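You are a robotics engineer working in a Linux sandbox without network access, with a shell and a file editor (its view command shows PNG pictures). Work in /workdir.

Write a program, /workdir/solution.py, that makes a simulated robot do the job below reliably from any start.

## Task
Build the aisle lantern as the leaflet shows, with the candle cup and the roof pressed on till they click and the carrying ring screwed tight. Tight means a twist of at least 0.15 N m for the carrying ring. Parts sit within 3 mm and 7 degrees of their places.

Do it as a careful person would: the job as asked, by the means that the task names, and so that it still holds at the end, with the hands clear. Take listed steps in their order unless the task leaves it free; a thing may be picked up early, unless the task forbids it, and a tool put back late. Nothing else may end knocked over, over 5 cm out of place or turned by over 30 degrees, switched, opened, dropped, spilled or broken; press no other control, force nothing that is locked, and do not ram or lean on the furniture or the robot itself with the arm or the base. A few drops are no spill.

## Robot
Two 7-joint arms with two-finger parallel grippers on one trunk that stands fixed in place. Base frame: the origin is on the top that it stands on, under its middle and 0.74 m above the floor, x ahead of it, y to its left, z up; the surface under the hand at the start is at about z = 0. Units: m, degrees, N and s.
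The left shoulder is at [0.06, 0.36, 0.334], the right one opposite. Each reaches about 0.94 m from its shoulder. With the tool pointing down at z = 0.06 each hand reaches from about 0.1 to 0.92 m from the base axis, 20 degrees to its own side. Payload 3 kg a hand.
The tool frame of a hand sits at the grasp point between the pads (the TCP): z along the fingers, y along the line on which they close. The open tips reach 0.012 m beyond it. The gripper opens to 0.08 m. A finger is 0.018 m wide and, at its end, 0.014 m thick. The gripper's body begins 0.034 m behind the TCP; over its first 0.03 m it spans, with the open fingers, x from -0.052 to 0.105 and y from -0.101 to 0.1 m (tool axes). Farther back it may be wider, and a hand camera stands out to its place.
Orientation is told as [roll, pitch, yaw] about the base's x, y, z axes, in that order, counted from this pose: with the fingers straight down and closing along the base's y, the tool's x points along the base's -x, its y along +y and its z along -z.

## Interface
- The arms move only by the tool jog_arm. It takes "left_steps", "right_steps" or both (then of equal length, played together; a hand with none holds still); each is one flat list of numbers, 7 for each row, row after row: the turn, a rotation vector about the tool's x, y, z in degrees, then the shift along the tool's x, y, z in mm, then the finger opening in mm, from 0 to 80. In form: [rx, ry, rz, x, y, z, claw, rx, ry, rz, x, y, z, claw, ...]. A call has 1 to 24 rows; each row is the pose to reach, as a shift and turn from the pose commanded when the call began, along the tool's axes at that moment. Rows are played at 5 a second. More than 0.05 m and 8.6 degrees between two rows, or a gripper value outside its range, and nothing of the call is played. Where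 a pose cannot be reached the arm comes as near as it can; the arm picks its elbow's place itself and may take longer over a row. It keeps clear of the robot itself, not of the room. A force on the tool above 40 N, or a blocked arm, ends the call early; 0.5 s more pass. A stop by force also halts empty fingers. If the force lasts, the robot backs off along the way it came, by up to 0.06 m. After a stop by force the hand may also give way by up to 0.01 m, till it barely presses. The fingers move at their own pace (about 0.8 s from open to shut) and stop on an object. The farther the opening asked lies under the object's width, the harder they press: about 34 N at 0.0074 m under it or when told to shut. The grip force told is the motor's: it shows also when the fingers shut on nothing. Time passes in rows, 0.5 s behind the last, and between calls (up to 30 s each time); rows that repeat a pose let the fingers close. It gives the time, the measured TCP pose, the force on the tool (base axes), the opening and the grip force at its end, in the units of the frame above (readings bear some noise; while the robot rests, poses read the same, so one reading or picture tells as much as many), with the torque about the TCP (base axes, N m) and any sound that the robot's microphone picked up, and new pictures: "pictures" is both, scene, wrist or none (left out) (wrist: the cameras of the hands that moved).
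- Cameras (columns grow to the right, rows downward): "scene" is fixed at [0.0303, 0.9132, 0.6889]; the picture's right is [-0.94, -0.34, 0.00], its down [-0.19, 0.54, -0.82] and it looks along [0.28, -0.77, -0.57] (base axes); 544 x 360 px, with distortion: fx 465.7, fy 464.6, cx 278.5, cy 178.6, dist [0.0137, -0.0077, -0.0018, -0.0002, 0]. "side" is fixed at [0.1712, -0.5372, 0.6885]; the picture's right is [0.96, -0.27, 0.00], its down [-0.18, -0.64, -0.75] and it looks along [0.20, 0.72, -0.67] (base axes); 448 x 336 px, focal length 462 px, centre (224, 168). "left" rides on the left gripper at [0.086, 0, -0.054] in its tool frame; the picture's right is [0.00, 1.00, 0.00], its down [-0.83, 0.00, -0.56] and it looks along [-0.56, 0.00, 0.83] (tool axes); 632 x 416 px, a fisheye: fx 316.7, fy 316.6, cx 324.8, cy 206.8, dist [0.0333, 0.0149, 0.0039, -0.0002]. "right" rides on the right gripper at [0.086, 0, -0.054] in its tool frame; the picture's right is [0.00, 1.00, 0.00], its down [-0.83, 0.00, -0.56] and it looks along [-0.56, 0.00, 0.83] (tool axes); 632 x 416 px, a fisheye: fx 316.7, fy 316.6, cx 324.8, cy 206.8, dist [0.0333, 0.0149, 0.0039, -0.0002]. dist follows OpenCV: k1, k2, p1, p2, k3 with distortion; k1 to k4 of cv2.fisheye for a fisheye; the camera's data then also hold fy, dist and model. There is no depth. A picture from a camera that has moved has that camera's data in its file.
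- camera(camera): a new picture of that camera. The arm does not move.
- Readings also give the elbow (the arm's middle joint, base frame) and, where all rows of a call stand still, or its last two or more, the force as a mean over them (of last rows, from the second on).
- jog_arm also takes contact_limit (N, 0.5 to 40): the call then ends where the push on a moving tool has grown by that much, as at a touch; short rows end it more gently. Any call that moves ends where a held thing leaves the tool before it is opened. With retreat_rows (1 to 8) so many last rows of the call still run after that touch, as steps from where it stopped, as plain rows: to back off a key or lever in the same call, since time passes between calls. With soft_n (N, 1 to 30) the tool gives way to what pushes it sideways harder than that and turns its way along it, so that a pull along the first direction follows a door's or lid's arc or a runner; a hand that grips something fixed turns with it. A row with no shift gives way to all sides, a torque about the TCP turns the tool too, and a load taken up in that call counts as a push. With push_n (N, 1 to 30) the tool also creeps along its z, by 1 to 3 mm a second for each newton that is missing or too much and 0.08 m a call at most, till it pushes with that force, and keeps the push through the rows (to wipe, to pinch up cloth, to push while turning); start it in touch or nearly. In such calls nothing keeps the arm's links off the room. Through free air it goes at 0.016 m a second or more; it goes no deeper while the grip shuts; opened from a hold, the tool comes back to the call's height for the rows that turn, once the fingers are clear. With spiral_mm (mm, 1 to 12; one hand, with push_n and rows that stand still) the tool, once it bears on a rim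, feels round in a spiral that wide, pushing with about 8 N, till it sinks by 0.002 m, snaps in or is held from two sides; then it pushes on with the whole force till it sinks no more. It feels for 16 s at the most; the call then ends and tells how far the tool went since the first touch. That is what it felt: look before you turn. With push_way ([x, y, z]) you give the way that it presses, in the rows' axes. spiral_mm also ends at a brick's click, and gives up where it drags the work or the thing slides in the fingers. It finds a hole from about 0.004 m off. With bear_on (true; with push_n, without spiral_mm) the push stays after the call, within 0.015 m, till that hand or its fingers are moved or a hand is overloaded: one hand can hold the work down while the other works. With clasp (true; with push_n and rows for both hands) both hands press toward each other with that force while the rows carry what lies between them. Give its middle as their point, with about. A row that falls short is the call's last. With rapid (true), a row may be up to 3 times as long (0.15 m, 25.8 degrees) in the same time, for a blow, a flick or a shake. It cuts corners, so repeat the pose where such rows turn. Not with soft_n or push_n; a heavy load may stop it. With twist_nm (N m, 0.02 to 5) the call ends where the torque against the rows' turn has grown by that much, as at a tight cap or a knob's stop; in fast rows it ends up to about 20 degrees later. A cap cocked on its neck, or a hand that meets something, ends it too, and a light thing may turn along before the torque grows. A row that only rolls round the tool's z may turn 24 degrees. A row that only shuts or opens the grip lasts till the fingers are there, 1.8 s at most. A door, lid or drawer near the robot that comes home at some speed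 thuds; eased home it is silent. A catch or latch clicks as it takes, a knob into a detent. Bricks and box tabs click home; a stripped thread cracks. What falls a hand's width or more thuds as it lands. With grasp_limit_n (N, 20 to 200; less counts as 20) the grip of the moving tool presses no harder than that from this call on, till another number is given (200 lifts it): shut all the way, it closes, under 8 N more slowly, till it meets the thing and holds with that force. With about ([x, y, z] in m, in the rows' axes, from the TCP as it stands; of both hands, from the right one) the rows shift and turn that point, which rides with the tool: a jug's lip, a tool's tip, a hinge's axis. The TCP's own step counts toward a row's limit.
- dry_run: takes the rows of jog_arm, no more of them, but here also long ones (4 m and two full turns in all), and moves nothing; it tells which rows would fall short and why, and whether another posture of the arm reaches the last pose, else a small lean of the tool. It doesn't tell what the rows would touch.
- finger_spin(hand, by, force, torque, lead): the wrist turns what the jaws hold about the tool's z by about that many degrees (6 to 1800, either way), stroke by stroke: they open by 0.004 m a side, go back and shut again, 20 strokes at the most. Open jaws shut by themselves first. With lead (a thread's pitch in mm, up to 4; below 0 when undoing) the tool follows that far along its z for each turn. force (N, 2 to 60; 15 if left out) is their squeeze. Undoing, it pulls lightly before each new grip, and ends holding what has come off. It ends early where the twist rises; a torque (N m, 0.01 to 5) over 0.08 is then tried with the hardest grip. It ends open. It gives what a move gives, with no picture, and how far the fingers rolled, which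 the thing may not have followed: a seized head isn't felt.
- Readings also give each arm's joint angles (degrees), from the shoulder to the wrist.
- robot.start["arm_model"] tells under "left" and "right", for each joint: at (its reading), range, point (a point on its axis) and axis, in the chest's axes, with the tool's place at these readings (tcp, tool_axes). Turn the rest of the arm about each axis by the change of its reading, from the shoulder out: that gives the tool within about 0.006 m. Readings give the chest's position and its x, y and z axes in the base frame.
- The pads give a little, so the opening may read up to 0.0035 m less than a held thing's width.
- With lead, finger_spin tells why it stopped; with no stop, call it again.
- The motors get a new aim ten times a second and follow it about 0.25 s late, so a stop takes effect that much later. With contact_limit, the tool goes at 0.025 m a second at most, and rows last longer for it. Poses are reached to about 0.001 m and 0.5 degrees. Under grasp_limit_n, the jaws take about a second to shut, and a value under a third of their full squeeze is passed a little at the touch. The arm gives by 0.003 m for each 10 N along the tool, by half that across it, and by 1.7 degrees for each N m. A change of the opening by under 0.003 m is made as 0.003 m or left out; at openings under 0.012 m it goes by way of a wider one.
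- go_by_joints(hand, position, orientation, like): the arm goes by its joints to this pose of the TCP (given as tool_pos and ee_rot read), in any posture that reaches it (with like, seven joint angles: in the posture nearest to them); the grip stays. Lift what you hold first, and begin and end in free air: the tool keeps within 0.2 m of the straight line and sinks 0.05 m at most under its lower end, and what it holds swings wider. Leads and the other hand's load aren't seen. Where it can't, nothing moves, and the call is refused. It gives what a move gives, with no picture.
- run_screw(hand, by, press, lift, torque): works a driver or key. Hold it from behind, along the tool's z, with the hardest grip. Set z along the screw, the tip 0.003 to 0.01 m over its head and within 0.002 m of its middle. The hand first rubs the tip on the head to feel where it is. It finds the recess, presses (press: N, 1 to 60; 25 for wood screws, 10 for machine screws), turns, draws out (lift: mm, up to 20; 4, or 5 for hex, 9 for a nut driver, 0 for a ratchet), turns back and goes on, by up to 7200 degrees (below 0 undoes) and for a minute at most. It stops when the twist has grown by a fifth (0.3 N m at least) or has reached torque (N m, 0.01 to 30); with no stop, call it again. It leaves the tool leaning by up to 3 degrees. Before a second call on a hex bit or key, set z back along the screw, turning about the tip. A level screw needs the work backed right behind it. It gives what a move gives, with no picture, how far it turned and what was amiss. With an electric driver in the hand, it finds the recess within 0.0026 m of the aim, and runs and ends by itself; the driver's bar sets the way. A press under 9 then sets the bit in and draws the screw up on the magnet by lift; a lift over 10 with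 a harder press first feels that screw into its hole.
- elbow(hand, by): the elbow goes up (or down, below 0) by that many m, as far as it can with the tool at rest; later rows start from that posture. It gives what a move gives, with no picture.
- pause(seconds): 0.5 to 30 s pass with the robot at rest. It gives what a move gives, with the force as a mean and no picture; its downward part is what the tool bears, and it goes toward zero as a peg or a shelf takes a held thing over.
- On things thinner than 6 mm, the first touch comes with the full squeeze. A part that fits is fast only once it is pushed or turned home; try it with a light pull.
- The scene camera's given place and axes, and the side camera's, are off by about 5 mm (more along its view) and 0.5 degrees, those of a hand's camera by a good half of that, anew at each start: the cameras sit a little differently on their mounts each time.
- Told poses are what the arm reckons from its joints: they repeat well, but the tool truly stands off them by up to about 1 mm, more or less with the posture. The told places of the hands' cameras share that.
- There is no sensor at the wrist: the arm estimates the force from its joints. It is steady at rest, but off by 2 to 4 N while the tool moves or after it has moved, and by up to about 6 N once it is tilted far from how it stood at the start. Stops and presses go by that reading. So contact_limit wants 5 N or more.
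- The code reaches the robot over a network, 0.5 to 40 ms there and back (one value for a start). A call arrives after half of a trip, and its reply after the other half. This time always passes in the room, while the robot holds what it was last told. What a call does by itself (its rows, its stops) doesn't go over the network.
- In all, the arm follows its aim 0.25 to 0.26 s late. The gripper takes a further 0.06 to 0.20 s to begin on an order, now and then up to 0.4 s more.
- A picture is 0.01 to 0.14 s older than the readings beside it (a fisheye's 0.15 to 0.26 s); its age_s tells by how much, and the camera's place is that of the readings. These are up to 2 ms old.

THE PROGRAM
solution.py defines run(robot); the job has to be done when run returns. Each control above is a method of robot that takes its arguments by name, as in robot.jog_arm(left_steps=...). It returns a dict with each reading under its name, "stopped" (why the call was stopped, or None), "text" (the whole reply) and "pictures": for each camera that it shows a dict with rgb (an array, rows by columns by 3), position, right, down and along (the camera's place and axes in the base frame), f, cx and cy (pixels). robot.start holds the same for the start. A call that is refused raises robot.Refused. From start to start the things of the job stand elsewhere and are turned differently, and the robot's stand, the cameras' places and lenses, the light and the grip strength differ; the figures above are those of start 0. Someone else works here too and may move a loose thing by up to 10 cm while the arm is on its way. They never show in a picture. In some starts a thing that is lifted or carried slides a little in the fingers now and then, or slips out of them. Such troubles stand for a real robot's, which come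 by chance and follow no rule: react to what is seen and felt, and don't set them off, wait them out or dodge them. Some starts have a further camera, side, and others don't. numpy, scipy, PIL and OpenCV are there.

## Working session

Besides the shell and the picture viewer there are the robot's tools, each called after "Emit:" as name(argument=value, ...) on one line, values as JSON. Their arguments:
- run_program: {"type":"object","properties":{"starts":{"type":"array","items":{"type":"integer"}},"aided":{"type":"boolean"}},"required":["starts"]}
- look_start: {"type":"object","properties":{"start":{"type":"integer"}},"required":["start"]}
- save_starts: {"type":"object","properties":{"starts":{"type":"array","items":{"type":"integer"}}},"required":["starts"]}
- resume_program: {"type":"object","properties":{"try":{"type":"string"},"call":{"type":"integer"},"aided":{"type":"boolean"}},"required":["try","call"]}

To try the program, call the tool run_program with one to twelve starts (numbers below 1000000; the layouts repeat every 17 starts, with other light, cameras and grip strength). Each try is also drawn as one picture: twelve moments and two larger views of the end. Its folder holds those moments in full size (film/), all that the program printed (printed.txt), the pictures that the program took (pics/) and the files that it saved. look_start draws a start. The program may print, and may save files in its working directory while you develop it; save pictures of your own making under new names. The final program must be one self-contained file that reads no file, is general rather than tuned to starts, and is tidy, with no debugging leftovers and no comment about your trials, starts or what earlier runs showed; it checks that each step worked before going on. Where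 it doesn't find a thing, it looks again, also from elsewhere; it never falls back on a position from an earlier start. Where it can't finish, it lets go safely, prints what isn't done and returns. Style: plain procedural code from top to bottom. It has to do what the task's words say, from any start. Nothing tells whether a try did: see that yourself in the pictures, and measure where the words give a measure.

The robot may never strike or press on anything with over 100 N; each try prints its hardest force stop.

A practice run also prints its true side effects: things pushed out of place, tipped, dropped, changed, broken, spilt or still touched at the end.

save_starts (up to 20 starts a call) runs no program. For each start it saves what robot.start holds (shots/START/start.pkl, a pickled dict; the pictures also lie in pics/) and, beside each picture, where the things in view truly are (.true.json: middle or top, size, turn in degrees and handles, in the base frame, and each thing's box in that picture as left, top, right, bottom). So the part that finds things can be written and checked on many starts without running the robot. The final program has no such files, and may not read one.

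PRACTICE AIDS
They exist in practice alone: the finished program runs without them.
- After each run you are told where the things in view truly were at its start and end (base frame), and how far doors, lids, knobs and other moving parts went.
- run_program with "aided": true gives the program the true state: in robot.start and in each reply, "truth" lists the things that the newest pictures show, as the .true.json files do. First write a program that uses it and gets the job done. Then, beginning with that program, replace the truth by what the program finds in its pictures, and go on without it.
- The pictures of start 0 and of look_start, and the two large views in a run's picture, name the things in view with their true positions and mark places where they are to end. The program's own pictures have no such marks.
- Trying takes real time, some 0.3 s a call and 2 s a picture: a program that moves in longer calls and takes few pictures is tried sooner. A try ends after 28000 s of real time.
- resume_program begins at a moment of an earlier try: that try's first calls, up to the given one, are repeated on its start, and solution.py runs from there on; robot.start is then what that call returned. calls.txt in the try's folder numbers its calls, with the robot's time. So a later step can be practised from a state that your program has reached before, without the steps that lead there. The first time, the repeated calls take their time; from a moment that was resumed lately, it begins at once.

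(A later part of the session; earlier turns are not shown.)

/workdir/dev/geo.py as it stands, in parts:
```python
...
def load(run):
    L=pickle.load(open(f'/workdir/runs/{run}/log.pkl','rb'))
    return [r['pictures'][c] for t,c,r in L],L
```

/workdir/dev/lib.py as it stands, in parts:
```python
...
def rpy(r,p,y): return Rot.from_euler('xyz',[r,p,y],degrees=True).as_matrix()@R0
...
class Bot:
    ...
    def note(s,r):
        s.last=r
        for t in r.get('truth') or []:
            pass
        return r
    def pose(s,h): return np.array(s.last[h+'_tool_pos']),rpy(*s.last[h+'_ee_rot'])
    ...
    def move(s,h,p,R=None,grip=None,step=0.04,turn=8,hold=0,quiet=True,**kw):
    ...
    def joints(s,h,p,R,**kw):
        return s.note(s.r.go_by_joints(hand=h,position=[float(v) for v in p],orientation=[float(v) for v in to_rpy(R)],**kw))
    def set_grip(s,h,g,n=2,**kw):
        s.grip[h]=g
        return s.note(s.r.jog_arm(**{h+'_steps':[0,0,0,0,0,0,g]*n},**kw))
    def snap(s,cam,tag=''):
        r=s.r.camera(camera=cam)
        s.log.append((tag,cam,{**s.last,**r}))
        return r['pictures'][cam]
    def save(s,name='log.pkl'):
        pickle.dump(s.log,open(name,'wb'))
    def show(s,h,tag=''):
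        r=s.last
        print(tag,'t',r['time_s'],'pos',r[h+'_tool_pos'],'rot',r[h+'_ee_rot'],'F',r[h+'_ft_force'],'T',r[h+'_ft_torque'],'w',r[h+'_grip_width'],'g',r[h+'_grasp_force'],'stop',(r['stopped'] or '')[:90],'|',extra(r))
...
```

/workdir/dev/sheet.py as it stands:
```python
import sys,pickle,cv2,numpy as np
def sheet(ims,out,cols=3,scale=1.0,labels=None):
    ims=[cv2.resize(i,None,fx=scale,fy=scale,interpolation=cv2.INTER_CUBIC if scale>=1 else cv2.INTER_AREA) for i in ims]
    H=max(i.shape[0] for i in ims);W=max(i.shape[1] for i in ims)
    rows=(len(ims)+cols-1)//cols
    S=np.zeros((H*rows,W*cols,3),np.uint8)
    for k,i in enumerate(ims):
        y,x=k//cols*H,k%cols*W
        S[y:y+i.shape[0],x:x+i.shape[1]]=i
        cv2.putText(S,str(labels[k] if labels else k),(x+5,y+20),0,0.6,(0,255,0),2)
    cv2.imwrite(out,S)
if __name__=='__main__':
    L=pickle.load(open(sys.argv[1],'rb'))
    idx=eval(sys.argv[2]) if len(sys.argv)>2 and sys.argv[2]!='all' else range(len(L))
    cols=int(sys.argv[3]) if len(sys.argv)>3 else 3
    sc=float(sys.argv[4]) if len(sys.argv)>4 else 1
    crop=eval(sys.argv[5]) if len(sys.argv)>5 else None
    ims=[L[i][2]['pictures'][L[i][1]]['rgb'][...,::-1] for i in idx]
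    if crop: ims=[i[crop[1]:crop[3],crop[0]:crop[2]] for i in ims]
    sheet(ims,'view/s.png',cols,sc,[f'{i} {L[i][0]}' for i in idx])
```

View /workdir/view/s.png

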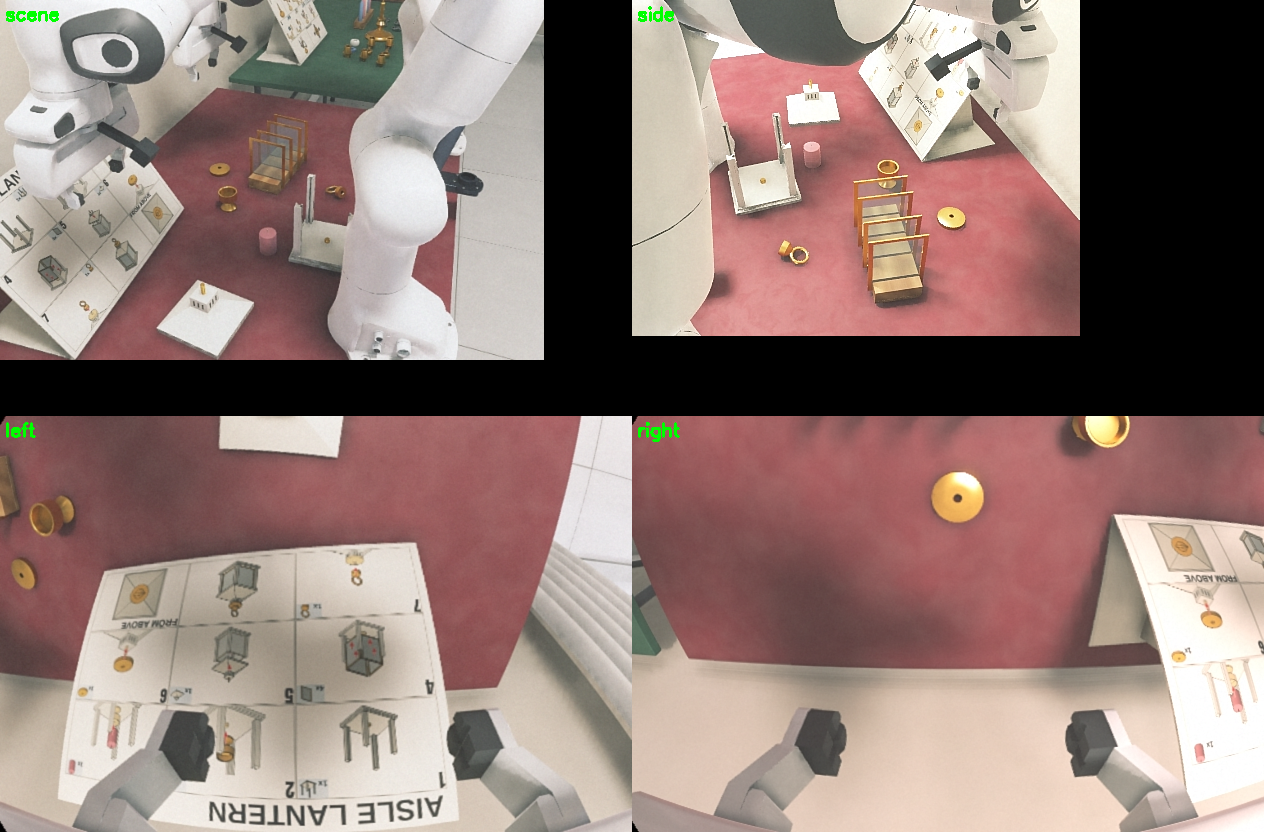

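```bash
cd /workdir; cat runs/012_start8/printed.txt | cut -c1-330 | tail -40; python3 - <<'E'
import json,glob
for s in range(17):
    T={}
    for f in glob.glob(f'shots/{s}/pics/*.true.json'):
        for t in json.load(open(f))['things']:
            T[t['name']]=t
    print(s,' '.join('%s(%.2f,%.2f,%d)'%(n.split()[-1],*T[n]['centre'][:2],T[n]['yaw']) for n in ['lantern frame','candle cup','votive candle','pane block','lantern roof','chimney hood','carrying ring','leaflet'] if n in T))
E
```

```text
hood gripped t 16.6 pos [0.2847, -0.2281, 0.0126] rot [-0.5, -0.1, -20.3] F [0.8, 0.7, 1.2] T [-0.06, 0.19, -0.06] w 0.053 g 44.0 stop  | 
up t 18.7 pos [0.285, -0.2263, 0.3] rot [-0.5, 0.0, -20.3] F [1.6, -0.3, -1.4] T [0.05, 0.18, -0.16] w 0.053 g 44.0 stop  | 
    chimney hood [0.284, -0.226, 0.293] -51.0 0 [0.287, 0.299]
    chimney hood [0.369, 0.262, 0.109] -61.0 1 [0.102, 0.115]
    lantern roof [0.369, 0.262, 0.046] -82.0 0 [0.0, 0.092]
move left [0.369 0.262 0.075] err 0.0060 stopped stopped in row 14 (left hand): the force on the tool changed by as much as was asked; the  | 
touch t 27.8 pos [0.3688, 0.2619, 0.081] rot [0.2, 0.0, -29.9] F [0.2, 1.1, -0.2] T [-0.17, 0.24, 0.0] w 0.053 g 43.8 stop stopped in row 14 (left hand): the force on the tool changed by as much as was asked; the  | 
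    chimney hood [0.368, 0.262, 0.074] -61.0 1 [0.068, 0.081]
    chimney hood [0.368, 0.262, 0.074] -61.0 0 [0.068, 0.08]
move right [0.2374 0.1425 0.0155] err 0.0711 stopped stopped in row 4 (right hand): the force on the tool passed its limit at 40 N (the reading | 
move right [0.2374 0.1425 0.0155] err 0.0692 stopped stopped in row 2 (right hand): the force on the tool passed its limit at 40 N (the reading | 
ring gripped t 45.0 pos [0.24, 0.1422, 0.0854] rot [0.0, 1.3, 93.7] F [0.1, -0.3, 2.1] T [-0.02, 0.06, -0.1] w 0.0 g 30.7 stop  | 
    carrying ring [0.236, 0.163, 0.01] -176.0 107 [-0.012, 0.032]
present t 49.8 pos [0.3798, -0.03, 0.3297] rot [-0.5, -62.1, 90.6] F [-1.7, 2.8, -1.9] T [0.13, 0.07, -0.11] w 0.0 g 30.5 stop  | 
[30.9, -22.9, 3.3, 153.9, 88.6, 48.1, -121.8]
    carrying ring [0.236, 0.163, 0.01] -176.0 107 [-0.012, 0.032]
[44.5, -32.6, -8.3, 149.0, 46.7, 43.9, 7.4]
took t 58.3 pos [0.3807, -0.0031, 0.3575] rot [-44.8, -0.2, 0.0] F [0.9, -0.7, 1.4] T [0.21, 0.12, -0.28] w 0.0 g 34.6 stop  | 
 t 58.3 pos [0.3798, -0.0297, 0.3299] rot [-0.4, -62.0, 90.6] F [-1.8, 2.0, -2.0] T [0.18, 0.04, -0.1] w 0.0 g 30.6 stop  | 
    carrying ring [0.236, 0.163, 0.01] -176.0 107 [-0.012, 0.032]
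    carrying ring [0.236, 0.163, 0.01] -176.0 107 [-0.012, 0.032]
    lantern roof [0.369, 0.262, 0.046] -82.0 0 [0.0, 0.092]
    carrying ring [0.236, 0.163, 0.01] -176.0 107 [-0.012, 0.032]
    carrying ring [0.236, 0.163, 0.01] -176.0 107 [-0.012, 0.032]
move left [0.6342 0.4593 0.12  ] err 0.0349 stopped stopped in row 3 (left hand): the force on the tool changed by as much as was asked; the c | 
touch t 78.2 pos [0.6341, 0.4596, 0.1549] rot [0.7, -0.1, -90.0] F [-3.3, 1.2, 1.9] T [-0.24, -0.38, 0.04] w 0.0 g 34.2 stop stopped in row 3 (left hand): the force on the tool changed by as much as was asked; the c | 
    carrying ring [0.236, 0.163, 0.01] -176.0 107 [-0.012, 0.032]
turn t 81.0 pos [0.6201, 0.4699, 0.1155] rot [-2.0, -5.4, 144.7] F [-1.5, 0.4, 2.4] T [-0.18, -0.22, -0.39] w 0.0 g 0.1 stop stopped in row 9 (left hand): the force on the tool passed its limit at 40 N (the readings | 
    carrying ring [0.236, 0.163, 0.01] -176.0 107 [-0.012, 0.032]
    lantern roof [0.369, 0.262, 0.046] -82.0 0 [0.0, 0.092]
0 frame(0.18,0.19,-88) cup(0.44,0.13,61) candle(0.29,0.24,149) block(0.37,-0.05,-96) roof(0.34,0.45,-97) hood(0.52,-0.00,-123) ring(0.21,-0.01,56) leaflet(0.61,0.39,-86)
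1 frame(0.32,0.02,5) cup(0.39,0.18,132) candle(0.22,0.20,6) block(0.39,-0.17,-85) roof(0.36,0.39,158) hood(0.19,-0.11,166) ring(0.49,-0.06,41) leaflet(0.62,0.24,-97)
2 frame(0.27,0.11,96) cup(0.44,0.17,180) candle(0.21,0.27,-41) block(0.38,-0.09,-79) roof(0.39,0.37,11) hood(0.10,-0.15,169) ring(0.08,0.14,-131) leaflet(0.59,0.45,-90)
3 frame(0.24,-0.10,-174) cup(0.21,0.30,117) candle(0.47,0.05,34) block(0.52,-0.23,-120) roof(0.34,0.16,113) hood(0.33,-0.34,134) ring(0.26,-0.44,10) leaflet(0.63,0.18,-93)
4 frame(0.25,0.08,101) cup(0.07,0.18,109) candle(0.26,0.31,6) block(0.50,-0.15,-115) roof(0.39,0.29,-136) hood(0.29,-0.26,-171) ring(0.28,-0.07,-116) leaflet(0.63,0.27,-93)
5 frame(0.37,0.25,87) cup(0.17,0.42,76) candle(0.22,0.34,73) roof(0.38,0.43,-79) hood(0.24,0.19,-162) ring(0.21,-0.12,173) leaflet(0.58,0.52,-95)
6 frame(0.14,0.19,-82) cup(0.46,0.06,-173) candle(0.16,0.49,-156) block(0.32,0.02,-92) roof(0.38,0.49,-133) hood(0.33,0.18,-46) ring(0.09,-0.10,137) leaflet(0.60,0.48,-93)
7 frame(0.41,0.17,90) cup(0.23,0.11,136) candle(0.41,0.39,-103) block(0.38,-0.07,-86) roof(0.27,0.32,-93) hood(0.47,-0.24,63) ring(0.50,-0.02,74) leaflet(0.61,0.51,-78)
8 frame(0.29,0.01,-102) cup(0.31,0.38,56) candle(0.50,0.14,-175) block(0.45,-0.12,-92) roof(0.37,0.26,-82) hood(0.28,-0.23,-51) ring(0.24,0.16,-176) leaflet(0.64,0.37,-89)
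9 frame(0.40,0.20,60) cup(0.17,0.27,-135) candle(0.24,0.28,-180) block(0.28,-0.04,-63) roof(0.28,0.45,0) hood(0.19,0.14,5) ring(0.41,-0.01,-127) leaflet(0.55,0.54,-88)
10 frame(0.14,0.12,-131) cup(0.47,0.13,-72) candle(0.33,0.43,28) block(0.30,-0.02,-169) roof(0.52,0.39,36) hood(0.37,0.21,146) ring(0.12,-0.05,-115) leaflet(0.69,0.09,-134)
11 frame(0.21,0.01,88) cup(0.22,0.19,-180) candle(0.40,0.11,-75) block(0.44,-0.10,-92) roof(0.38,0.33,127) hood(0.48,-0.26,172) ring(0.33,-0.08,26) leaflet(0.61,0.36,-87)
12 frame(0.33,0.13,-9) cup(0.21,0.31,98) candle(0.21,0.20,94) block(0.30,-0.06,-91) roof(0.40,0.35,145) hood(0.48,0.20,-50) ring(0.14,0.12,70) leaflet(0.65,0.33,-89)
13 frame(0.18,0.10,61) cup(0.45,0.27,114) candle(0.36,0.43,-78) block(0.37,-0.09,-69) roof(0.23,0.47,10) hood(0.35,0.21,-119) ring(0.22,-0.08,-130) leaflet(0.61,0.49,-94)
14 frame(0.35,0.17,40) cup(0.51,0.13,4) candle(0.32,0.34,69) roof(0.52,0.35,-15) hood(0.43,-0.07,-49) ring(0.14,0.07,63) leaflet(0.70,0.10,-138)
15 frame(0.23,0.11,-159) cup(0.29,0.31,-50) candle(0.16,0.24,-155) block(0.39,0.03,-88) roof(0.26,0.49,19) hood(0.38,-0.22,179) ring(0.47,-0.16,95) leaflet(0.64,0.46,-87)
16 frame(0.19,0.16,-74) cup(0.34,0.12,-36) candle(0.35,0.36,22) block(0.25,-0.12,-151) roof(0.55,0.36,-137) hood(0.29,0.32,94) ring(0.12,-0.04,179) leaflet(0.71,0.21,-135)
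```

```bash
cd /workdir; cat > solution.py <<'E'
import sys,os
sys.path.insert(0,'/workdir/dev')
from lib import *
def run(robot):
    b=Bot(robot); h='right'
    T={t['name']:t for t in robot.start['truth']}
    def see(tag,cam):
        b.snap(cam,tag)
        for t in b.log[-1][2]['truth']: T[t['name']]=t
    def tr(n):
        t=T[n]; print('   ',n,t['centre'],t['yaw'],t['tilt'],t['foot_top_z'])
    def fine(h,p,R=None,**k):
        b.move(h,p,R,hold=1,**k); b.move(h,p,R,hold=1)
    b.move('left',[0.4,0.4,0.42],rpy(0,0,0))
    b.move(h,[0.4,-0.3,0.35],rpy(0,0,0),grip=80)
    c=T['chimney hood']['centre']; b.move(h,[0.35,-0.55,0.4]); h='left'; b.move(h,[0.42,0.1,0.35],rpy(0,0,-30))
    for k in range(3):
        b.move(h,[c[0],c[1],0.3],rpy(0,0,-20),grip=70); b.move(h,[c[0],c[1],0.12],hold=5); see('hood',h); c=T['chimney hood']['centre']
        fine(h,[c[0],c[1],0.0128]); b.set_grip(h,0,1); r=b.move(h,[c[0],c[1],0.3]); see('held',h); c=T['chimney hood']['centre']
        if not r['stopped']: break
    fc=T['lantern roof']['centre']
    b.move(h,[fc[0],fc[1],0.3],rpy(0,0,0)); see('over',h); fc=T['lantern roof']['centre']; fine(h,[fc[0],fc[1],0.115]); see('over',h)
    b.move(h,[fc[0],fc[1],0.075],contact_limit=5,step=0.003); see('touch',h); tr('chimney hood')
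    b.set_grip(h,75,1); b.move(h,[fc[0],fc[1],0.13]); see('after',h); tr('chimney hood'); b.move(h,[fc[0],fc[1],0.3]); b.move(h,[0.42,0.5,0.42],rpy(0,0,0)); h='right'; b.move(h,[0.4,-0.1,0.33],rpy(0,0,0))
    for k in range(2):
        t=T['carrying ring']; az=(t['yaw']-90+120)%360-120; a=np.array([np.cos(np.radians(az)),np.sin(np.radians(az)),0])
        nut=np.array(t['centre'])-0.0205*a; nut[2]=0.0155
        b.move(h,[nut[0],nut[1],0.3 if k==0 else 0.15],rpy(0,0,az),grip=45,hold=5); see('ring',h)
    fine(h,nut); b.set_grip(h,0,1); b.show(h,'ring gripped'); see('gripped',h); b.move(h,[nut[0],nut[1],0.3]); see('held',h); tr('carrying ring')
    if b.last['right_grip_width']<0.02: b.save(); return
    s17,c17=np.sin(np.radians(17)),np.cos(np.radians(17))
    RA=Rot.from_euler('x',62,degrees=True).as_matrix()@rpy(0,0,90); pA=np.array([0.38,-0.03,0.33])
    b.joints(h,pA,RA); see('present',h); tr('carrying ring')
    ax=RA@np.array([-c17,0,s17]); nn=RA@np.array([s17,0,c17])
    RB=np.column_stack([np.cross(nn,-ax),nn,-ax])
    if RB[0,0]>0: RB=RB@np.diag([-1,-1,1])
    b.joints('left',pA+ax*0.11,RB); b.set_grip('left',24,1); see('taker','left')
    fine('left',pA+ax*0.065,RB); see('taker','left')
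    fine('left',pA+ax*0.038,RB); see('taker','left'); see('taker',h)
    b.set_grip('left',0,1); b.show('left','took'); b.set_grip(h,45,1); b.move('left',pA+ax*0.12); see('took','left'); tr('carrying ring')
    b.joints(h,[0.4,-0.3,0.35],rpy(0,0,0))
    h='left'
    b.move(h,[fc[0],fc[1],0.3],rpy(0,0,0)); fine(h,[fc[0],fc[1],0.155]); see('over',h); tr('carrying ring'); tr('lantern roof')
    for k in range(2):
        d=np.array(T['carrying ring']['centre'])-np.array(T['lantern roof']['centre'])
        if np.hypot(d[0],d[1])>0.02: b.save(); return
        p=b.pose(h)[0]-[d[0],d[1],0]; fine(h,p); see('over',h); tr('carrying ring')
    b.move(h,[p[0],p[1],0.11],contact_limit=5,step=0.003); b.show(h,'touch'); see('touch',h); tr('carrying ring')
    b.save()
    for k in range(12):
        rows=[[0,0,18*(i+1),0,0,0,0] for i in range(10)]
        b.note(robot.jog_arm(left_steps=[v for r in rows for v in r],push_n=6,twist_nm=0.25)); b.show(h,'turn'); see('turn',h); tr('carrying ring'); tr('lantern roof')
        if b.last['stopped']: break
        b.set_grip(h,60,1); b.move(h,b.pose(h)[0],b.pose(h)[1]@Rot.from_euler('z',-90,degrees=True).as_matrix(),turn=20); b.move(h,b.pose(h)[0],b.pose(h)[1]@Rot.from_euler('z',-90,degrees=True).as_matrix(),turn=20,hold=1)
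        b.set_grip(h,0,1); b.show(h,'regrip')
        b.save()
    b.save()
E
```

```text
(no output)
```

Emit:
run_program(starts=[0], aided=true)

```text
start 0: the program ran to its end; ended at 137 s after 102 calls; force stops 0; side effects: lantern ring is still touched; picture: runs/013_start0/film.png
truly, at the start (base frame, m): lantern frame middle [0.179, 0.191, 0.072], turned -88.0 degrees; votive candle middle [0.295, 0.24, 0.026], turned 149.0 degrees; lantern pane middle [0.379, 0.02, 0.07], turned -6.0 degrees; lantern pane middle [0.374, -0.024, 0.07], turned -6.0 degrees; lantern pane middle [0.368, -0.075, 0.07], turned -6.0 degrees; lantern pane middle [0.363, -0.119, 0.07], turned -6.0 degrees; chimney hood middle [0.523, -0.002, 0.006], turned -123.0 degrees; candle cup middle [0.436, 0.133, 0.024], turned 61.0 degrees; lantern roof middle [0.338, 0.445, 0.046], turned -97.0 degrees; carrying ring middle [0.21, -0.006, 0.01], turned 56.0 degrees; leaflet middle [0.615, 0.392, 0.133], turned -86.0 degrees; pane block middle [0.371, -0.049, 0.016], turned -96.0 degrees
truly, at the end (base frame, m): lantern frame middle [0.179, 0.191, 0.072], turned -88.0 degrees; votive candle middle [0.295, 0.24, 0.026], turned 149.0 degrees; lantern pane middle [0.379, 0.02, 0.07], turned -6.0 degrees; lantern pane middle [0.374, -0.024, 0.07], turned -6.0 degrees; lantern pane middle [0.368, -0.075, 0.07], turned -6.0 degrees; lantern pane middle [0.363, -0.119, 0.07], turned -6.0 degrees; chimney hood middle [0.337, 0.447, 0.074], turned -123.0 degrees; candle cup middle [0.436, 0.133, 0.024], turned 61.0 degrees; lantern roof middle [0.338, 0.447, 0.046], turned -117.0 degrees; carrying ring middle [0.338, 0.447, 0.107], turned 141.0 degrees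; leaflet middle [0.615, 0.392, 0.133], turned -86.0 degrees; pane block middle [0.371, -0.049, 0.016], turned -96.0 degrees
.111] 11.0 0 [0.083, 0.138]
    lantern roof [0.338, 0.446, 0.046] -98.0 0 [0.0, 0.092]
regrip t 85.6 pos [0.3375, 0.4459, 0.1256] rot [0.1, 0.1, 10.6] F [1.6, 2.3, -1.5] T [-0.34, 0.25, -0.03] w 0.0053 g 33.9 stop  | 
turn t 88.3 pos [0.3384, 0.4455, 0.1249] rot [-0.1, 0.0, -169.6] F [-2.7, 0.3, 7.5] T [-0.22, -0.1, -0.09] w 0.0053 g 34.0 stop  | 
    carrying ring [0.338, 0.446, 0.11] -169.0 0 [0.083, 0.137]
    lantern roof [0.338, 0.445, 0.046] -98.0 0 [0.0, 0.092]
regrip t 95.0 pos [0.3374, 0.4457, 0.122] rot [0.2, 0.1, 10.6] F [0.9, 1.5, -3.8] T [-0.15, 0.1, 0.0] w 0.003 g 33.9 stop  | 
turn t 97.8 pos [0.3386, 0.4453, 0.121] rot [-0.1, -0.1, -169.7] F [-1.7, 1.4, 6.3] T [-0.21, -0.16, -0.14] w 0.0028 g 33.9 stop  | 
    carrying ring [0.339, 0.446, 0.109] 10.0 0 [0.082, 0.137]
    lantern roof [0.339, 0.446, 0.046] -101.0 0 [0.0, 0.092]
regrip t 104.8 pos [0.3378, 0.4455, 0.1192] rot [0.1, 0.2, 10.6] F [0.5, 1.4, -1.7] T [-0.26, 0.12, -0.15] w 0.0046 g 33.7 stop  | 
turn t 108.0 pos [0.338, 0.446, 0.1185] rot [-0.3, -0.5, -169.4] F [-3.8, -3.1, 11.0] T [-0.17, 0.24, -0.11] w 0.0046 g 33.8 stop  | 
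    carrying ring [0.338, 0.446, 0.109] -169.0 0 [0.081, 0.136]
    lantern roof [0.338, 0.446, 0.046] -101.0 0 [0.0, 0.092]
regrip t 114.9 pos [0.3369, 0.4459, 0.1162] rot [0.4, 0.1, 10.7] F [0.3, 0.6, 0.0] T [-0.04, 0.05, -0.11] w 0.0051 g 33.8 stop  | 
turn t 119.0 pos [0.338, 0.4457, 0.1155] rot [-0.3, -0.2, -169.4] F [-2.0, 1.0, 6.6] T [-0.31, 0.06, -0.09] w 0.0051 g 34.2 stop  | 
    carrying ring [0.338, 0.446, 0.108] 11.0 0 [0.081, 0.136]
    lantern roof [0.338, 0.446, 0.046] -103.0 0 [0.0, 0.092]
regrip t 125.4 pos [0.3374, 0.4452, 0.1141] rot [0.3, 0.2, 10.8] F [1.6, 1.7, -0.6] T [-0.17, 0.14, -0.17] w 0.0051 g 33.9 stop  | 
turn t 128.6 pos [0.3377, 0.4457, 0.1132] rot [-0.3, -0.1, -169.4] F [-2.0, -1.9, 9.4] T [-0.05, 0.26, -0.14] w 0.0051 g 34.0 stop  | 
    carrying ring [0.338, 0.446, 0.108] -169.0 0 [0.08, 0.135]
    lantern roof [0.338, 0.446, 0.046] -104.0 0 [0.0, 0.092]
regrip t 136.0 pos [0.3376, 0.4458, 0.1134] rot [0.3, 0.0, 10.7] F [0.3, -0.4, 7.3] T [-0.28, 0.13, -0.12] w 0.0051 g 34.4 stop  | 
turn t 137.4 pos [0.338, 0.4465, 0.1133] rot [-0.2, 0.3, -38.9] F [1.1, 1.9, -2.1] T [-0.27, 0.18, -0.1] w 0.0051 g 33.8 stop stopped in row 4 (left hand): the torque grew by the amount asked; the commanded pose is n | 
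    carrying ring [0.338, 0.447, 0.107] 141.0 0 [0.08, 0.135]
    lantern roof [0.338, 0.447, 0.046] -117.0 0 [0.0, 0.092]
```

```bash
cd /workdir; cut -c1-200 runs/013_start0/printed.txt | head -42; python3 - <<'E'
import pickle
L=pickle.load(open('runs/013_start0/log.pkl','rb'))
print([(i,t,c) for i,(t,c,r) in enumerate(L)])
E
```

```text
move left [0.338 0.445 0.075] err 0.0054 stopped stopped in row 14 (left hand): the force on the tool changed by as much as was asked; the  | 
    chimney hood [0.338, 0.445, 0.074] -104.0 0 [0.068, 0.08]
    chimney hood [0.338, 0.445, 0.074] -104.0 0 [0.068, 0.08]
ring gripped t 44.3 pos [0.1931, 0.0053, 0.0149] rot [0.1, -0.2, -33.9] F [0.6, -0.3, 1.2] T [0.09, 0.05, -0.01] w 0.0271 g 34.2 stop  | 
    carrying ring [0.209, -0.006, 0.295] 56.0 107 [0.274, 0.317]
    carrying ring [0.38, -0.016, 0.346] 180.0 45 [0.316, 0.375]
took t 59.3 pos [0.3806, -0.0032, 0.3569] rot [-45.1, 0.3, 0.2] F [2.2, 2.4, -0.4] T [-0.33, 0.31, -0.44] w 0.0055 g 34.5 stop  | 
    carrying ring [0.38, 0.042, 0.403] 180.0 46 [0.374, 0.433]
    carrying ring [0.339, 0.445, 0.138] 180.0 1 [0.11, 0.165]
    lantern roof [0.338, 0.445, 0.046] -97.0 0 [0.0, 0.092]
    carrying ring [0.338, 0.444, 0.138] 180.0 1 [0.11, 0.166]
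    carrying ring [0.338, 0.446, 0.137] 180.0 1 [0.11, 0.165]
move left [0.3377 0.4458 0.11  ] err 0.0183 stopped stopped in row 10 (left hand): the force on the tool changed by as much as was asked; the  | 
touch t 75.4 pos [0.3372, 0.4457, 0.1283] rot [-0.2, 0.1, -0.2] F [1.6, 0.3, -0.7] T [-0.11, 0.33, -0.06] w 0.0055 g 34.9 stop stopped in row 10 (left hand): the force on the tool changed by as much a
    carrying ring [0.337, 0.446, 0.111] 180.0 0 [0.084, 0.139]
turn t 78.5 pos [0.3378, 0.4458, 0.1277] rot [-0.1, -0.1, -169.6] F [-3.7, -0.6, 5.8] T [-0.16, -0.02, 0.02] w 0.0055 g 33.8 stop  | left hand out of reach, approached as far as the arm can: row 10 (r
    carrying ring [0.338, 0.446, 0.111] 11.0 0 [0.083, 0.138]
    lantern roof [0.338, 0.446, 0.046] -98.0 0 [0.0, 0.092]
regrip t 85.6 pos [0.3375, 0.4459, 0.1256] rot [0.1, 0.1, 10.6] F [1.6, 2.3, -1.5] T [-0.34, 0.25, -0.03] w 0.0053 g 33.9 stop  | 
turn t 88.3 pos [0.3384, 0.4455, 0.1249] rot [-0.1, 0.0, -169.6] F [-2.7, 0.3, 7.5] T [-0.22, -0.1, -0.09] w 0.0053 g 34.0 stop  | 
    carrying ring [0.338, 0.446, 0.11] -169.0 0 [0.083, 0.137]
    lantern roof [0.338, 0.445, 0.046] -98.0 0 [0.0, 0.092]
regrip t 95.0 pos [0.3374, 0.4457, 0.122] rot [0.2, 0.1, 10.6] F [0.9, 1.5, -3.8] T [-0.15, 0.1, 0.0] w 0.003 g 33.9 stop  | 
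turn t 97.8 pos [0.3386, 0.4453, 0.121] rot [-0.1, -0.1, -169.7] F [-1.7, 1.4, 6.3] T [-0.21, -0.16, -0.14] w 0.0028 g 33.9 stop  | 
    carrying ring [0.339, 0.446, 0.109] 10.0 0 [0.082, 0.137]
    lantern roof [0.339, 0.446, 0.046] -101.0 0 [0.0, 0.092]
regrip t 104.8 pos [0.3378, 0.4455, 0.1192] rot [0.1, 0.2, 10.6] F [0.5, 1.4, -1.7] T [-0.26, 0.12, -0.15] w 0.0046 g 33.7 stop  | 
turn t 108.0 pos [0.338, 0.446, 0.1185] rot [-0.3, -0.5, -169.4] F [-3.8, -3.1, 11.0] T [-0.17, 0.24, -0.11] w 0.0046 g 33.8 stop  | 
    carrying ring [0.338, 0.446, 0.109] -169.0 0 [0.081, 0.136]
    lantern roof [0.338, 0.446, 0.046] -101.0 0 [0.0, 0.092]
regrip t 114.9 pos [0.3369, 0.4459, 0.1162] rot [0.4, 0.1, 10.7] F [0.3, 0.6, 0.0] T [-0.04, 0.05, -0.11] w 0.0051 g 33.8 stop  | 
turn t 119.0 pos [0.338, 0.4457, 0.1155] rot [-0.3, -0.2, -169.4] F [-2.0, 1.0, 6.6] T [-0.31, 0.06, -0.09] w 0.0051 g 34.2 stop  | 
    carrying ring [0.338, 0.446, 0.108] 11.0 0 [0.081, 0.136]
    lantern roof [0.338, 0.446, 0.046] -103.0 0 [0.0, 0.092]
regrip t 125.4 pos [0.3374, 0.4452, 0.1141] rot [0.3, 0.2, 10.8] F [1.6, 1.7, -0.6] T [-0.17, 0.14, -0.17] w 0.0051 g 33.9 stop  | 
turn t 128.6 pos [0.3377, 0.4457, 0.1132] rot [-0.3, -0.1, -169.4] F [-2.0, -1.9, 9.4] T [-0.05, 0.26, -0.14] w 0.0051 g 34.0 stop  | 
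    carrying ring [0.338, 0.446, 0.108] -169.0 0 [0.08, 0.135]
    lantern roof [0.338, 0.446, 0.046] -104.0 0 [0.0, 0.092]
regrip t 136.0 pos [0.3376, 0.4458, 0.1134] rot [0.3, 0.0, 10.7] F [0.3, -0.4, 7.3] T [-0.28, 0.13, -0.12] w 0.0051 g 34.4 stop  | 
turn t 137.4 pos [0.338, 0.4465, 0.1133] rot [-0.2, 0.3, -38.9] F [1.1, 1.9, -2.1] T [-0.27, 0.18, -0.1] w 0.0051 g 33.8 stop stopped in row 4 (left hand): the torque grew by the amount asked; the com
    carrying ring [0.338, 0.447, 0.107] 141.0 0 [0.08, 0.135]
    lantern roof [0.338, 0.447, 0.046] -117.0 0 [0.0, 0.092]
[(0, 'hood', 'left'), (1, 'held', 'left'), (2, 'over', 'left'), (3, 'over', 'left'), (4, 'touch', 'left'), (5, 'after', 'left'), (6, 'ring', 'right'), (7, 'ring', 'right'), (8, 'gripped', 'right'), (9, 'held', 'right'), (10, 'present', 'right'), (11, 'taker', 'left'), (12, 'taker', 'left'), (13, 'taker', 'left'), (14, 'taker', 'right'), (15, 'took', 'left'), (16, 'over', 'left'), (17, 'over', 'left'), (18, 'over', 'left'), (19, 'touch', 'left'), (20, 'turn', 'left'), (21, 'turn', 'left'), (22, 'turn', 'left'), (23, 'turn', 'left'), (24, 'turn', 'left'), (25, 'turn', 'left'), (26, 'turn', 'left')]
```

```bash
cd /workdir
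python3 dev/sheet.py runs/013_start0/log.pkl "[7,8,9,11,12,13,14,15,18]" 3 0.95 "(90,116,560,416)"
```

```text
(no output)
```

View /workdir/view/s.png

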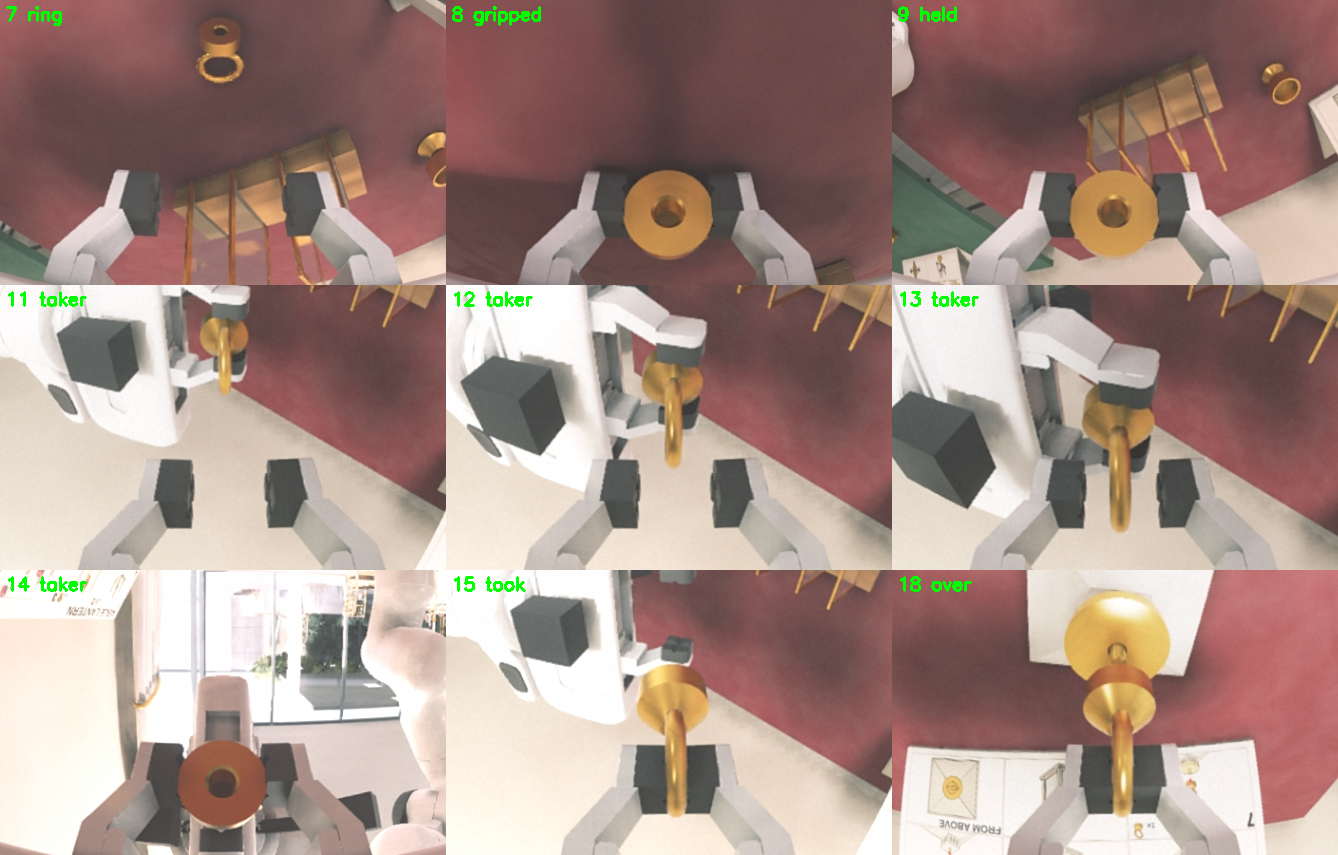

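```bash
cd /workdir; python3 - <<'E'
import pickle
for r in ['007_start11','008_start11','009_start11']:
    L=pickle.load(open(f'runs/{r}/log.pkl','rb'))
    print([(i,t,c[0]) for i,(t,c,r) in enumerate(L)])
E
python3 dev/sheet.py runs/008_start11/log.pkl "[0,1,2,3,4,5]" 3 0.95 "(90,16,560,416)"
```

```text
[(0, 'frame', 'r'), (1, 'cup', 'r'), (2, 'gripped', 'r'), (3, 'held', 'r'), (4, 'cup side', 'l'), (5, 'over', 'r'), (6, 'over', 'l'), (7, 'touch', 'l'), (8, 'push', 'l'), (9, 'push', 'l'), (10, 'push', 'l'), (11, 'push', 'l'), (12, 'push', 'l'), (13, 'after', 'r'), (14, 'candle', 'r'), (15, 'held', 'r'), (16, 'over', 'r'), (17, 'touch', 'l'), (18, 'after', 'r')]
[(0, 's', 's'), (1, 'pane', 'r'), (2, 'held', 'r'), (3, 'over', 'r'), (4, 'touch', 'r'), (5, 'after', 'r'), (6, 'pane', 'r'), (7, 'over', 'r'), (8, 'touch', 'r'), (9, 'after', 'r'), (10, 'pane', 'r'), (11, 'over', 'r'), (12, 'touch', 'r'), (13, 'after', 'r'), (14, 'pane', 'r'), (15, 'over', 'r'), (16, 'touch', 'r'), (17, 'after', 'r')]
[(0, 's', 's'), (1, 'roof', 'l'), (2, 'held', 'l'), (3, 'under', 'r'), (4, 'lantern', 'r'), (5, 'over', 'l'), (6, 'over', 'r'), (7, 'touch', 'r'), (8, 'push', 'r'), (9, 'push', 'r'), (10, 'push', 'r'), (11, 'push', 'r'), (12, 'push', 'r'), (13, 'after', 'l'), (14, 'hood', 'r')]
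```

View /workdir/view/s.png

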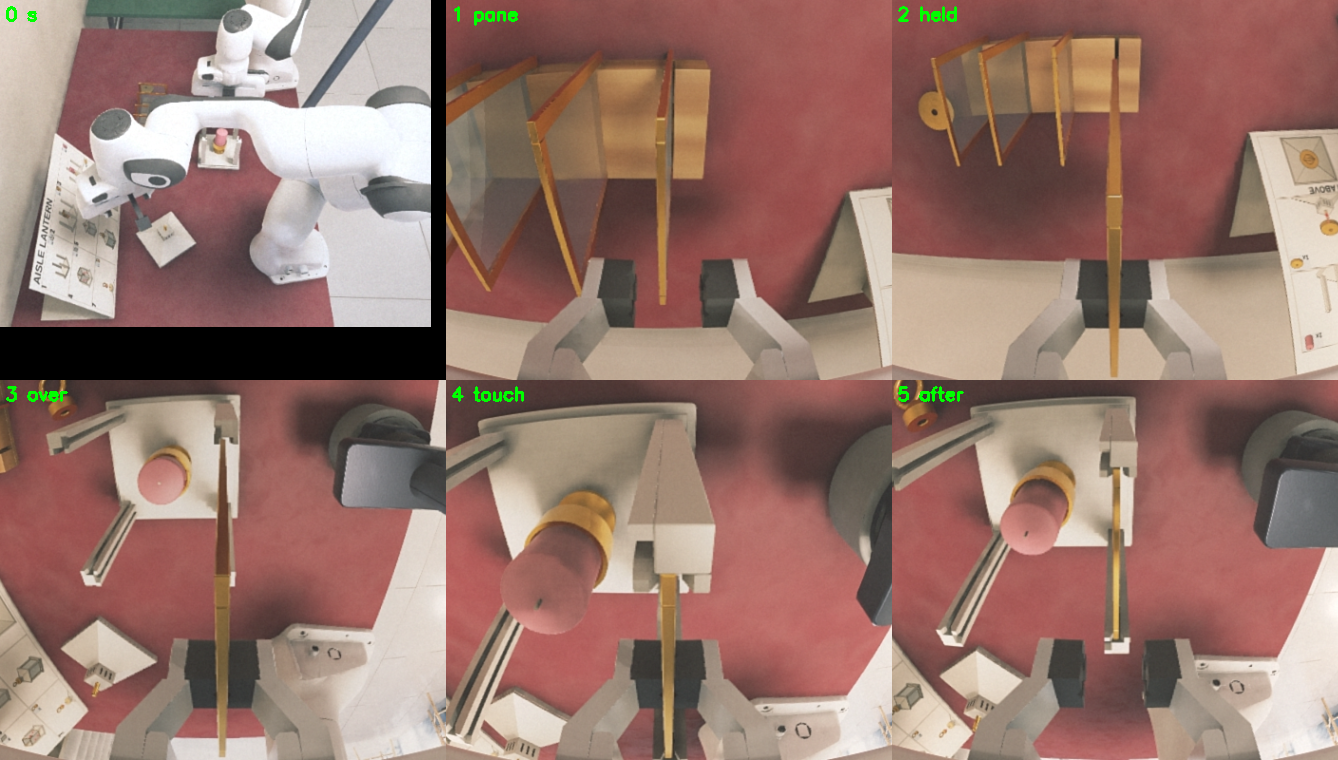

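```bash
cd /workdir; python3 - <<'E'
import pickle,numpy as np
np.set_printoptions(precision=3,suppress=True,linewidth=200)
s=pickle.load(open('shots/0/start.pkl','rb'))
print(s.keys())
for h in ('left','right'):
    m=s['arm_model'][h]
    print(m.keys())
    for k,v in m.items():
        if k=='joints':
            for j in v: print('  ',j)
        else: print(k,v)
print({k:v for k,v in s['arm_model'].items() if k not in('left','right')})
for i in range(17):
    s=pickle.load(open(f'shots/{i}/start.pkl','rb'))
    print(i,s['left_tool_pos'],s['left_ee_rot'],s['right_tool_pos'],s['right_ee_rot'],np.round(s['pictures']['scene']['position'],2),np.round(s['pictures']['side']['position'],2) if 'side' in s['pictures'] else '')
E
```

```text
dict_keys(['stopped', 'text', 'time_s', 'left_tool_pos', 'left_ee_rot', 'left_ft_force', 'left_ft_torque', 'left_grip_width', 'left_grasp_force', 'left_joint angles', 'left_elbow', 'right_tool_pos', 'right_ee_rot', 'right_ft_force', 'right_ft_torque', 'right_grip_width', 'right_grasp_force', 'right_joint angles', 'right_elbow', 'chest position', 'chest axes', 'pictures', 'arm_model'])
dict_keys(['at', 'range', 'point', 'axis', 'slides', 'tcp', 'tool_axes'])
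at [-17.61, -20.36, -0.13, 143.86, -0.06, 56.56, -17.69]
range [[-164.0, 164.0], [-99.0, 99.0], [-164.0, 164.0], [6.0, 174.0], [-164.0, 164.0], [-33.0, 179.0], [-209.0, 119.0]]
point [[0.06, 0.36, 0.0], [0.06, 0.36, 0.0], [-0.0448, 0.3267, 0.2963], [0.0289, 0.3503, 0.325], [0.3773, 0.4616, 0.1818], [0.3773, 0.4616, 0.1818], [0.461, 0.4883, 0.0748]]
axis [[0.0, 0.0, -1.0], [-0.3025, 0.9532, 0.0], [0.3317, 0.1053, -0.9375], [-0.3046, 0.9525, -0.0008], [-0.7944, -0.2535, 0.5519], [-0.304, 0.9527, 0.0001], [0.0009, 0.0002, 1.0]]
slides [False, False, False, False, False, False, False]
tcp [0.4609, 0.4883, -0.0252]
tool_axes [[-1.0, -0.0001, 0.0009], [-0.0001, 1.0, -0.0002], [-0.0009, -0.0002, -1.0]]
dict_keys(['at', 'range', 'point', 'axis', 'slides', 'tcp', 'tool_axes'])
at [32.18, 11.23, 4.67, 110.96, -1.05, 57.87, 37.29]
range [[-164.0, 164.0], [-99.0, 99.0], [-164.0, 164.0], [6.0, 174.0], [-164.0, 164.0], [-33.0, 179.0], [-209.0, 119.0]]
point [[0.06, -0.36, 0.0], [0.06, -0.36, 0.0], [0.1121, -0.3272, 0.31], [0.1768, -0.2786, 0.294], [0.4712, -0.0561, 0.1594], [0.4712, -0.0561, 0.1594], [0.5411, -0.0028, 0.0524]]
axis [[0.0, 0.0, 1.0], [-0.5325, 0.8464, 0.0], [0.1649, 0.1037, 0.9808], [-0.5983, 0.8011, 0.0158], [0.6732, 0.5133, -0.5322], [-0.6062, 0.7953, 0.0003], [-0.0005, 0.0, -1.0]]
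slides [False, False, False, False, False, False, False]
tcp [0.5411, -0.0027, -0.0476]
tool_axes [[-1.0, -0.0004, 0.0005], [-0.0004, 1.0, 0.0], [-0.0005, 0.0, -1.0]]
{}
0 [0.4609, 0.4883, 0.3087] [0.0, 0.1, 0.0] [0.5411, -0.0026, 0.2861] [0.0, 0.0, 0.0] [0.03 0.91 0.69] [ 0.17 -0.54  0.69]
1 [0.6336, 0.2137, 0.263] [0.0, 0.0, -0.1] [0.5863, -0.1985, 0.2751] [0.0, -0.1, -0.1] [0.12 0.85 0.65] [ 0.16 -0.64  0.65]
2 [0.5793, 0.3421, 0.3124] [0.0, 0.0, 0.0] [0.5732, -0.1543, 0.3653] [0.0, 0.0, 0.0] [0.26 0.82 0.96] [-0.04 -0.31  0.99]
3 [0.6784, 0.0368, 0.2985] [0.0, 0.0, 0.0] [0.4133, -0.3603, 0.2941] [0.0, 0.1, 0.0] [0.6  0.63 0.73] [ 0.06 -0.04  1.07]
4 [0.5679, 0.1534, 0.2764] [0.0, -0.1, 0.0] [0.5111, -0.2657, 0.2743] [0.0, 0.1, 0.0] [0.19 0.74 0.8 ] [ 0.39 -0.6   0.8 ]
5 [0.4423, 0.5095, 0.2711] [0.0, 0.1, 0.1] [0.6942, -0.3598, 0.2715] [0.0, 0.0, 0.0] [-0.13  0.88  0.84] [-0.01  1.99  1.58]
6 [0.4037, 0.4655, 0.3679] [0.0, 0.0, 0.0] [0.4761, 0.0925, 0.3639] [0.0, 0.0, 0.0] [-0.35 -0.33  1.23] [0.18 0.83 0.95]
7 [0.5216, 0.3366, 0.3631] [0.0, 0.0, 0.0] [0.5574, -0.2062, 0.3565] [0.0, 0.0, 0.0] [0.08 0.74 0.91] [0.29 1.3  1.47]
8 [0.6284, 0.284, 0.3543] [0.0, 0.0, 0.0] [0.6066, -0.2702, 0.3188] [0.0, 0.0, 0.0] [0.15 1.02 0.44] [0.53 1.1  1.01]
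9 [0.3756, 0.3887, 0.2755] [0.0, 0.0, 0.0] [0.5743, 0.0711, 0.3159] [0.0, 0.0, 0.0] [0.05 1.05 0.65] [ 0.47 -0.49  0.65]
10 [0.3766, 0.4229, 0.2966] [0.0, 0.0, 0.0] [0.5879, 0.0433, 0.3243] [0.0, 0.0, 0.0] [0.78 0.49 0.88] [-0.23  0.13  0.88]
11 [0.5893, 0.1864, 0.3324] [0.0, 0.0, 0.0] [0.5672, -0.2648, 0.3304] [0.0, 0.0, 0.0] [0.32 0.87 1.22] [-0.18 -0.14  1.37]
12 [0.5011, 0.4475, 0.2849] [0.0, 0.1, 0.0] [0.5675, -0.031, 0.2853] [0.0, 0.0, 0.0] [-0.15 -0.27  0.78] [0.07 0.79 0.75]
13 [0.444, 0.4479, 0.3394] [0.0, 0.0, 0.0] [0.6023, 0.0741, 0.2715] [0.0, 0.0, 0.0] [-0.25 -0.33  0.75] [0.23 1.29 0.96]
14 [0.5292, 0.452, 0.302] [-0.1, 0.0, 0.0] [0.5468, -0.1193, 0.355] [0.0, 0.0, 0.0] [-0.62 -0.11  0.78] [0.6  1.52 0.98]
15 [0.5279, 0.4482, 0.3157] [0.0, 0.0, 0.0] [0.5538, -0.0803, 0.3193] [0.0, 0.0, 0.0] [0.04 0.87 0.84] [ 0.59 -0.84  0.96]
16 [0.5023, 0.4459, 0.2679] [0.0, 0.0, 0.1] [0.5142, -0.0155, 0.2969] [0.0, 0.0, 0.1] [0.61 1.27 0.88] [-0.01 -0.18  0.93]
```

```bash
cd /workdir; python3 - <<'E'
import pickle,cv2,sys
sys.path.insert(0,'dev')
from sheet import sheet
L=pickle.load(open('runs/005_start0/log.pkl','rb'))
print([(i,t,c[0],r[c+'_grip_width'] if c in('left','right') else 0) for i,(t,c,r) in enumerate(L)])
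ims=[]
for s,c in ((0,'right'),(7,'left')):
    p=pickle.load(open(f'shots/{s}/start.pkl','rb'))['pictures'][c]
    ims.append(p['rgb'][270:416,40:260,::-1]); ims.append(p['rgb'][270:416,390:610,::-1])
sheet(ims,'view/s.png',2,3.0)
E
```

```text
[(0, 'hand0', 'l', 0.08), (1, 'own80', 'r', 0.08), (2, 'hand45', 'l', 0.08), (3, 'own80', 'r', 0.08), (4, 'hand90', 'l', 0.08), (5, 'own80', 'r', 0.08), (6, 'hand-90', 'l', 0.08), (7, 'own20', 'r', 0.0205), (8, 'hand-90', 'l', 0.08), (9, 'own0', 'r', 0.0)]
```

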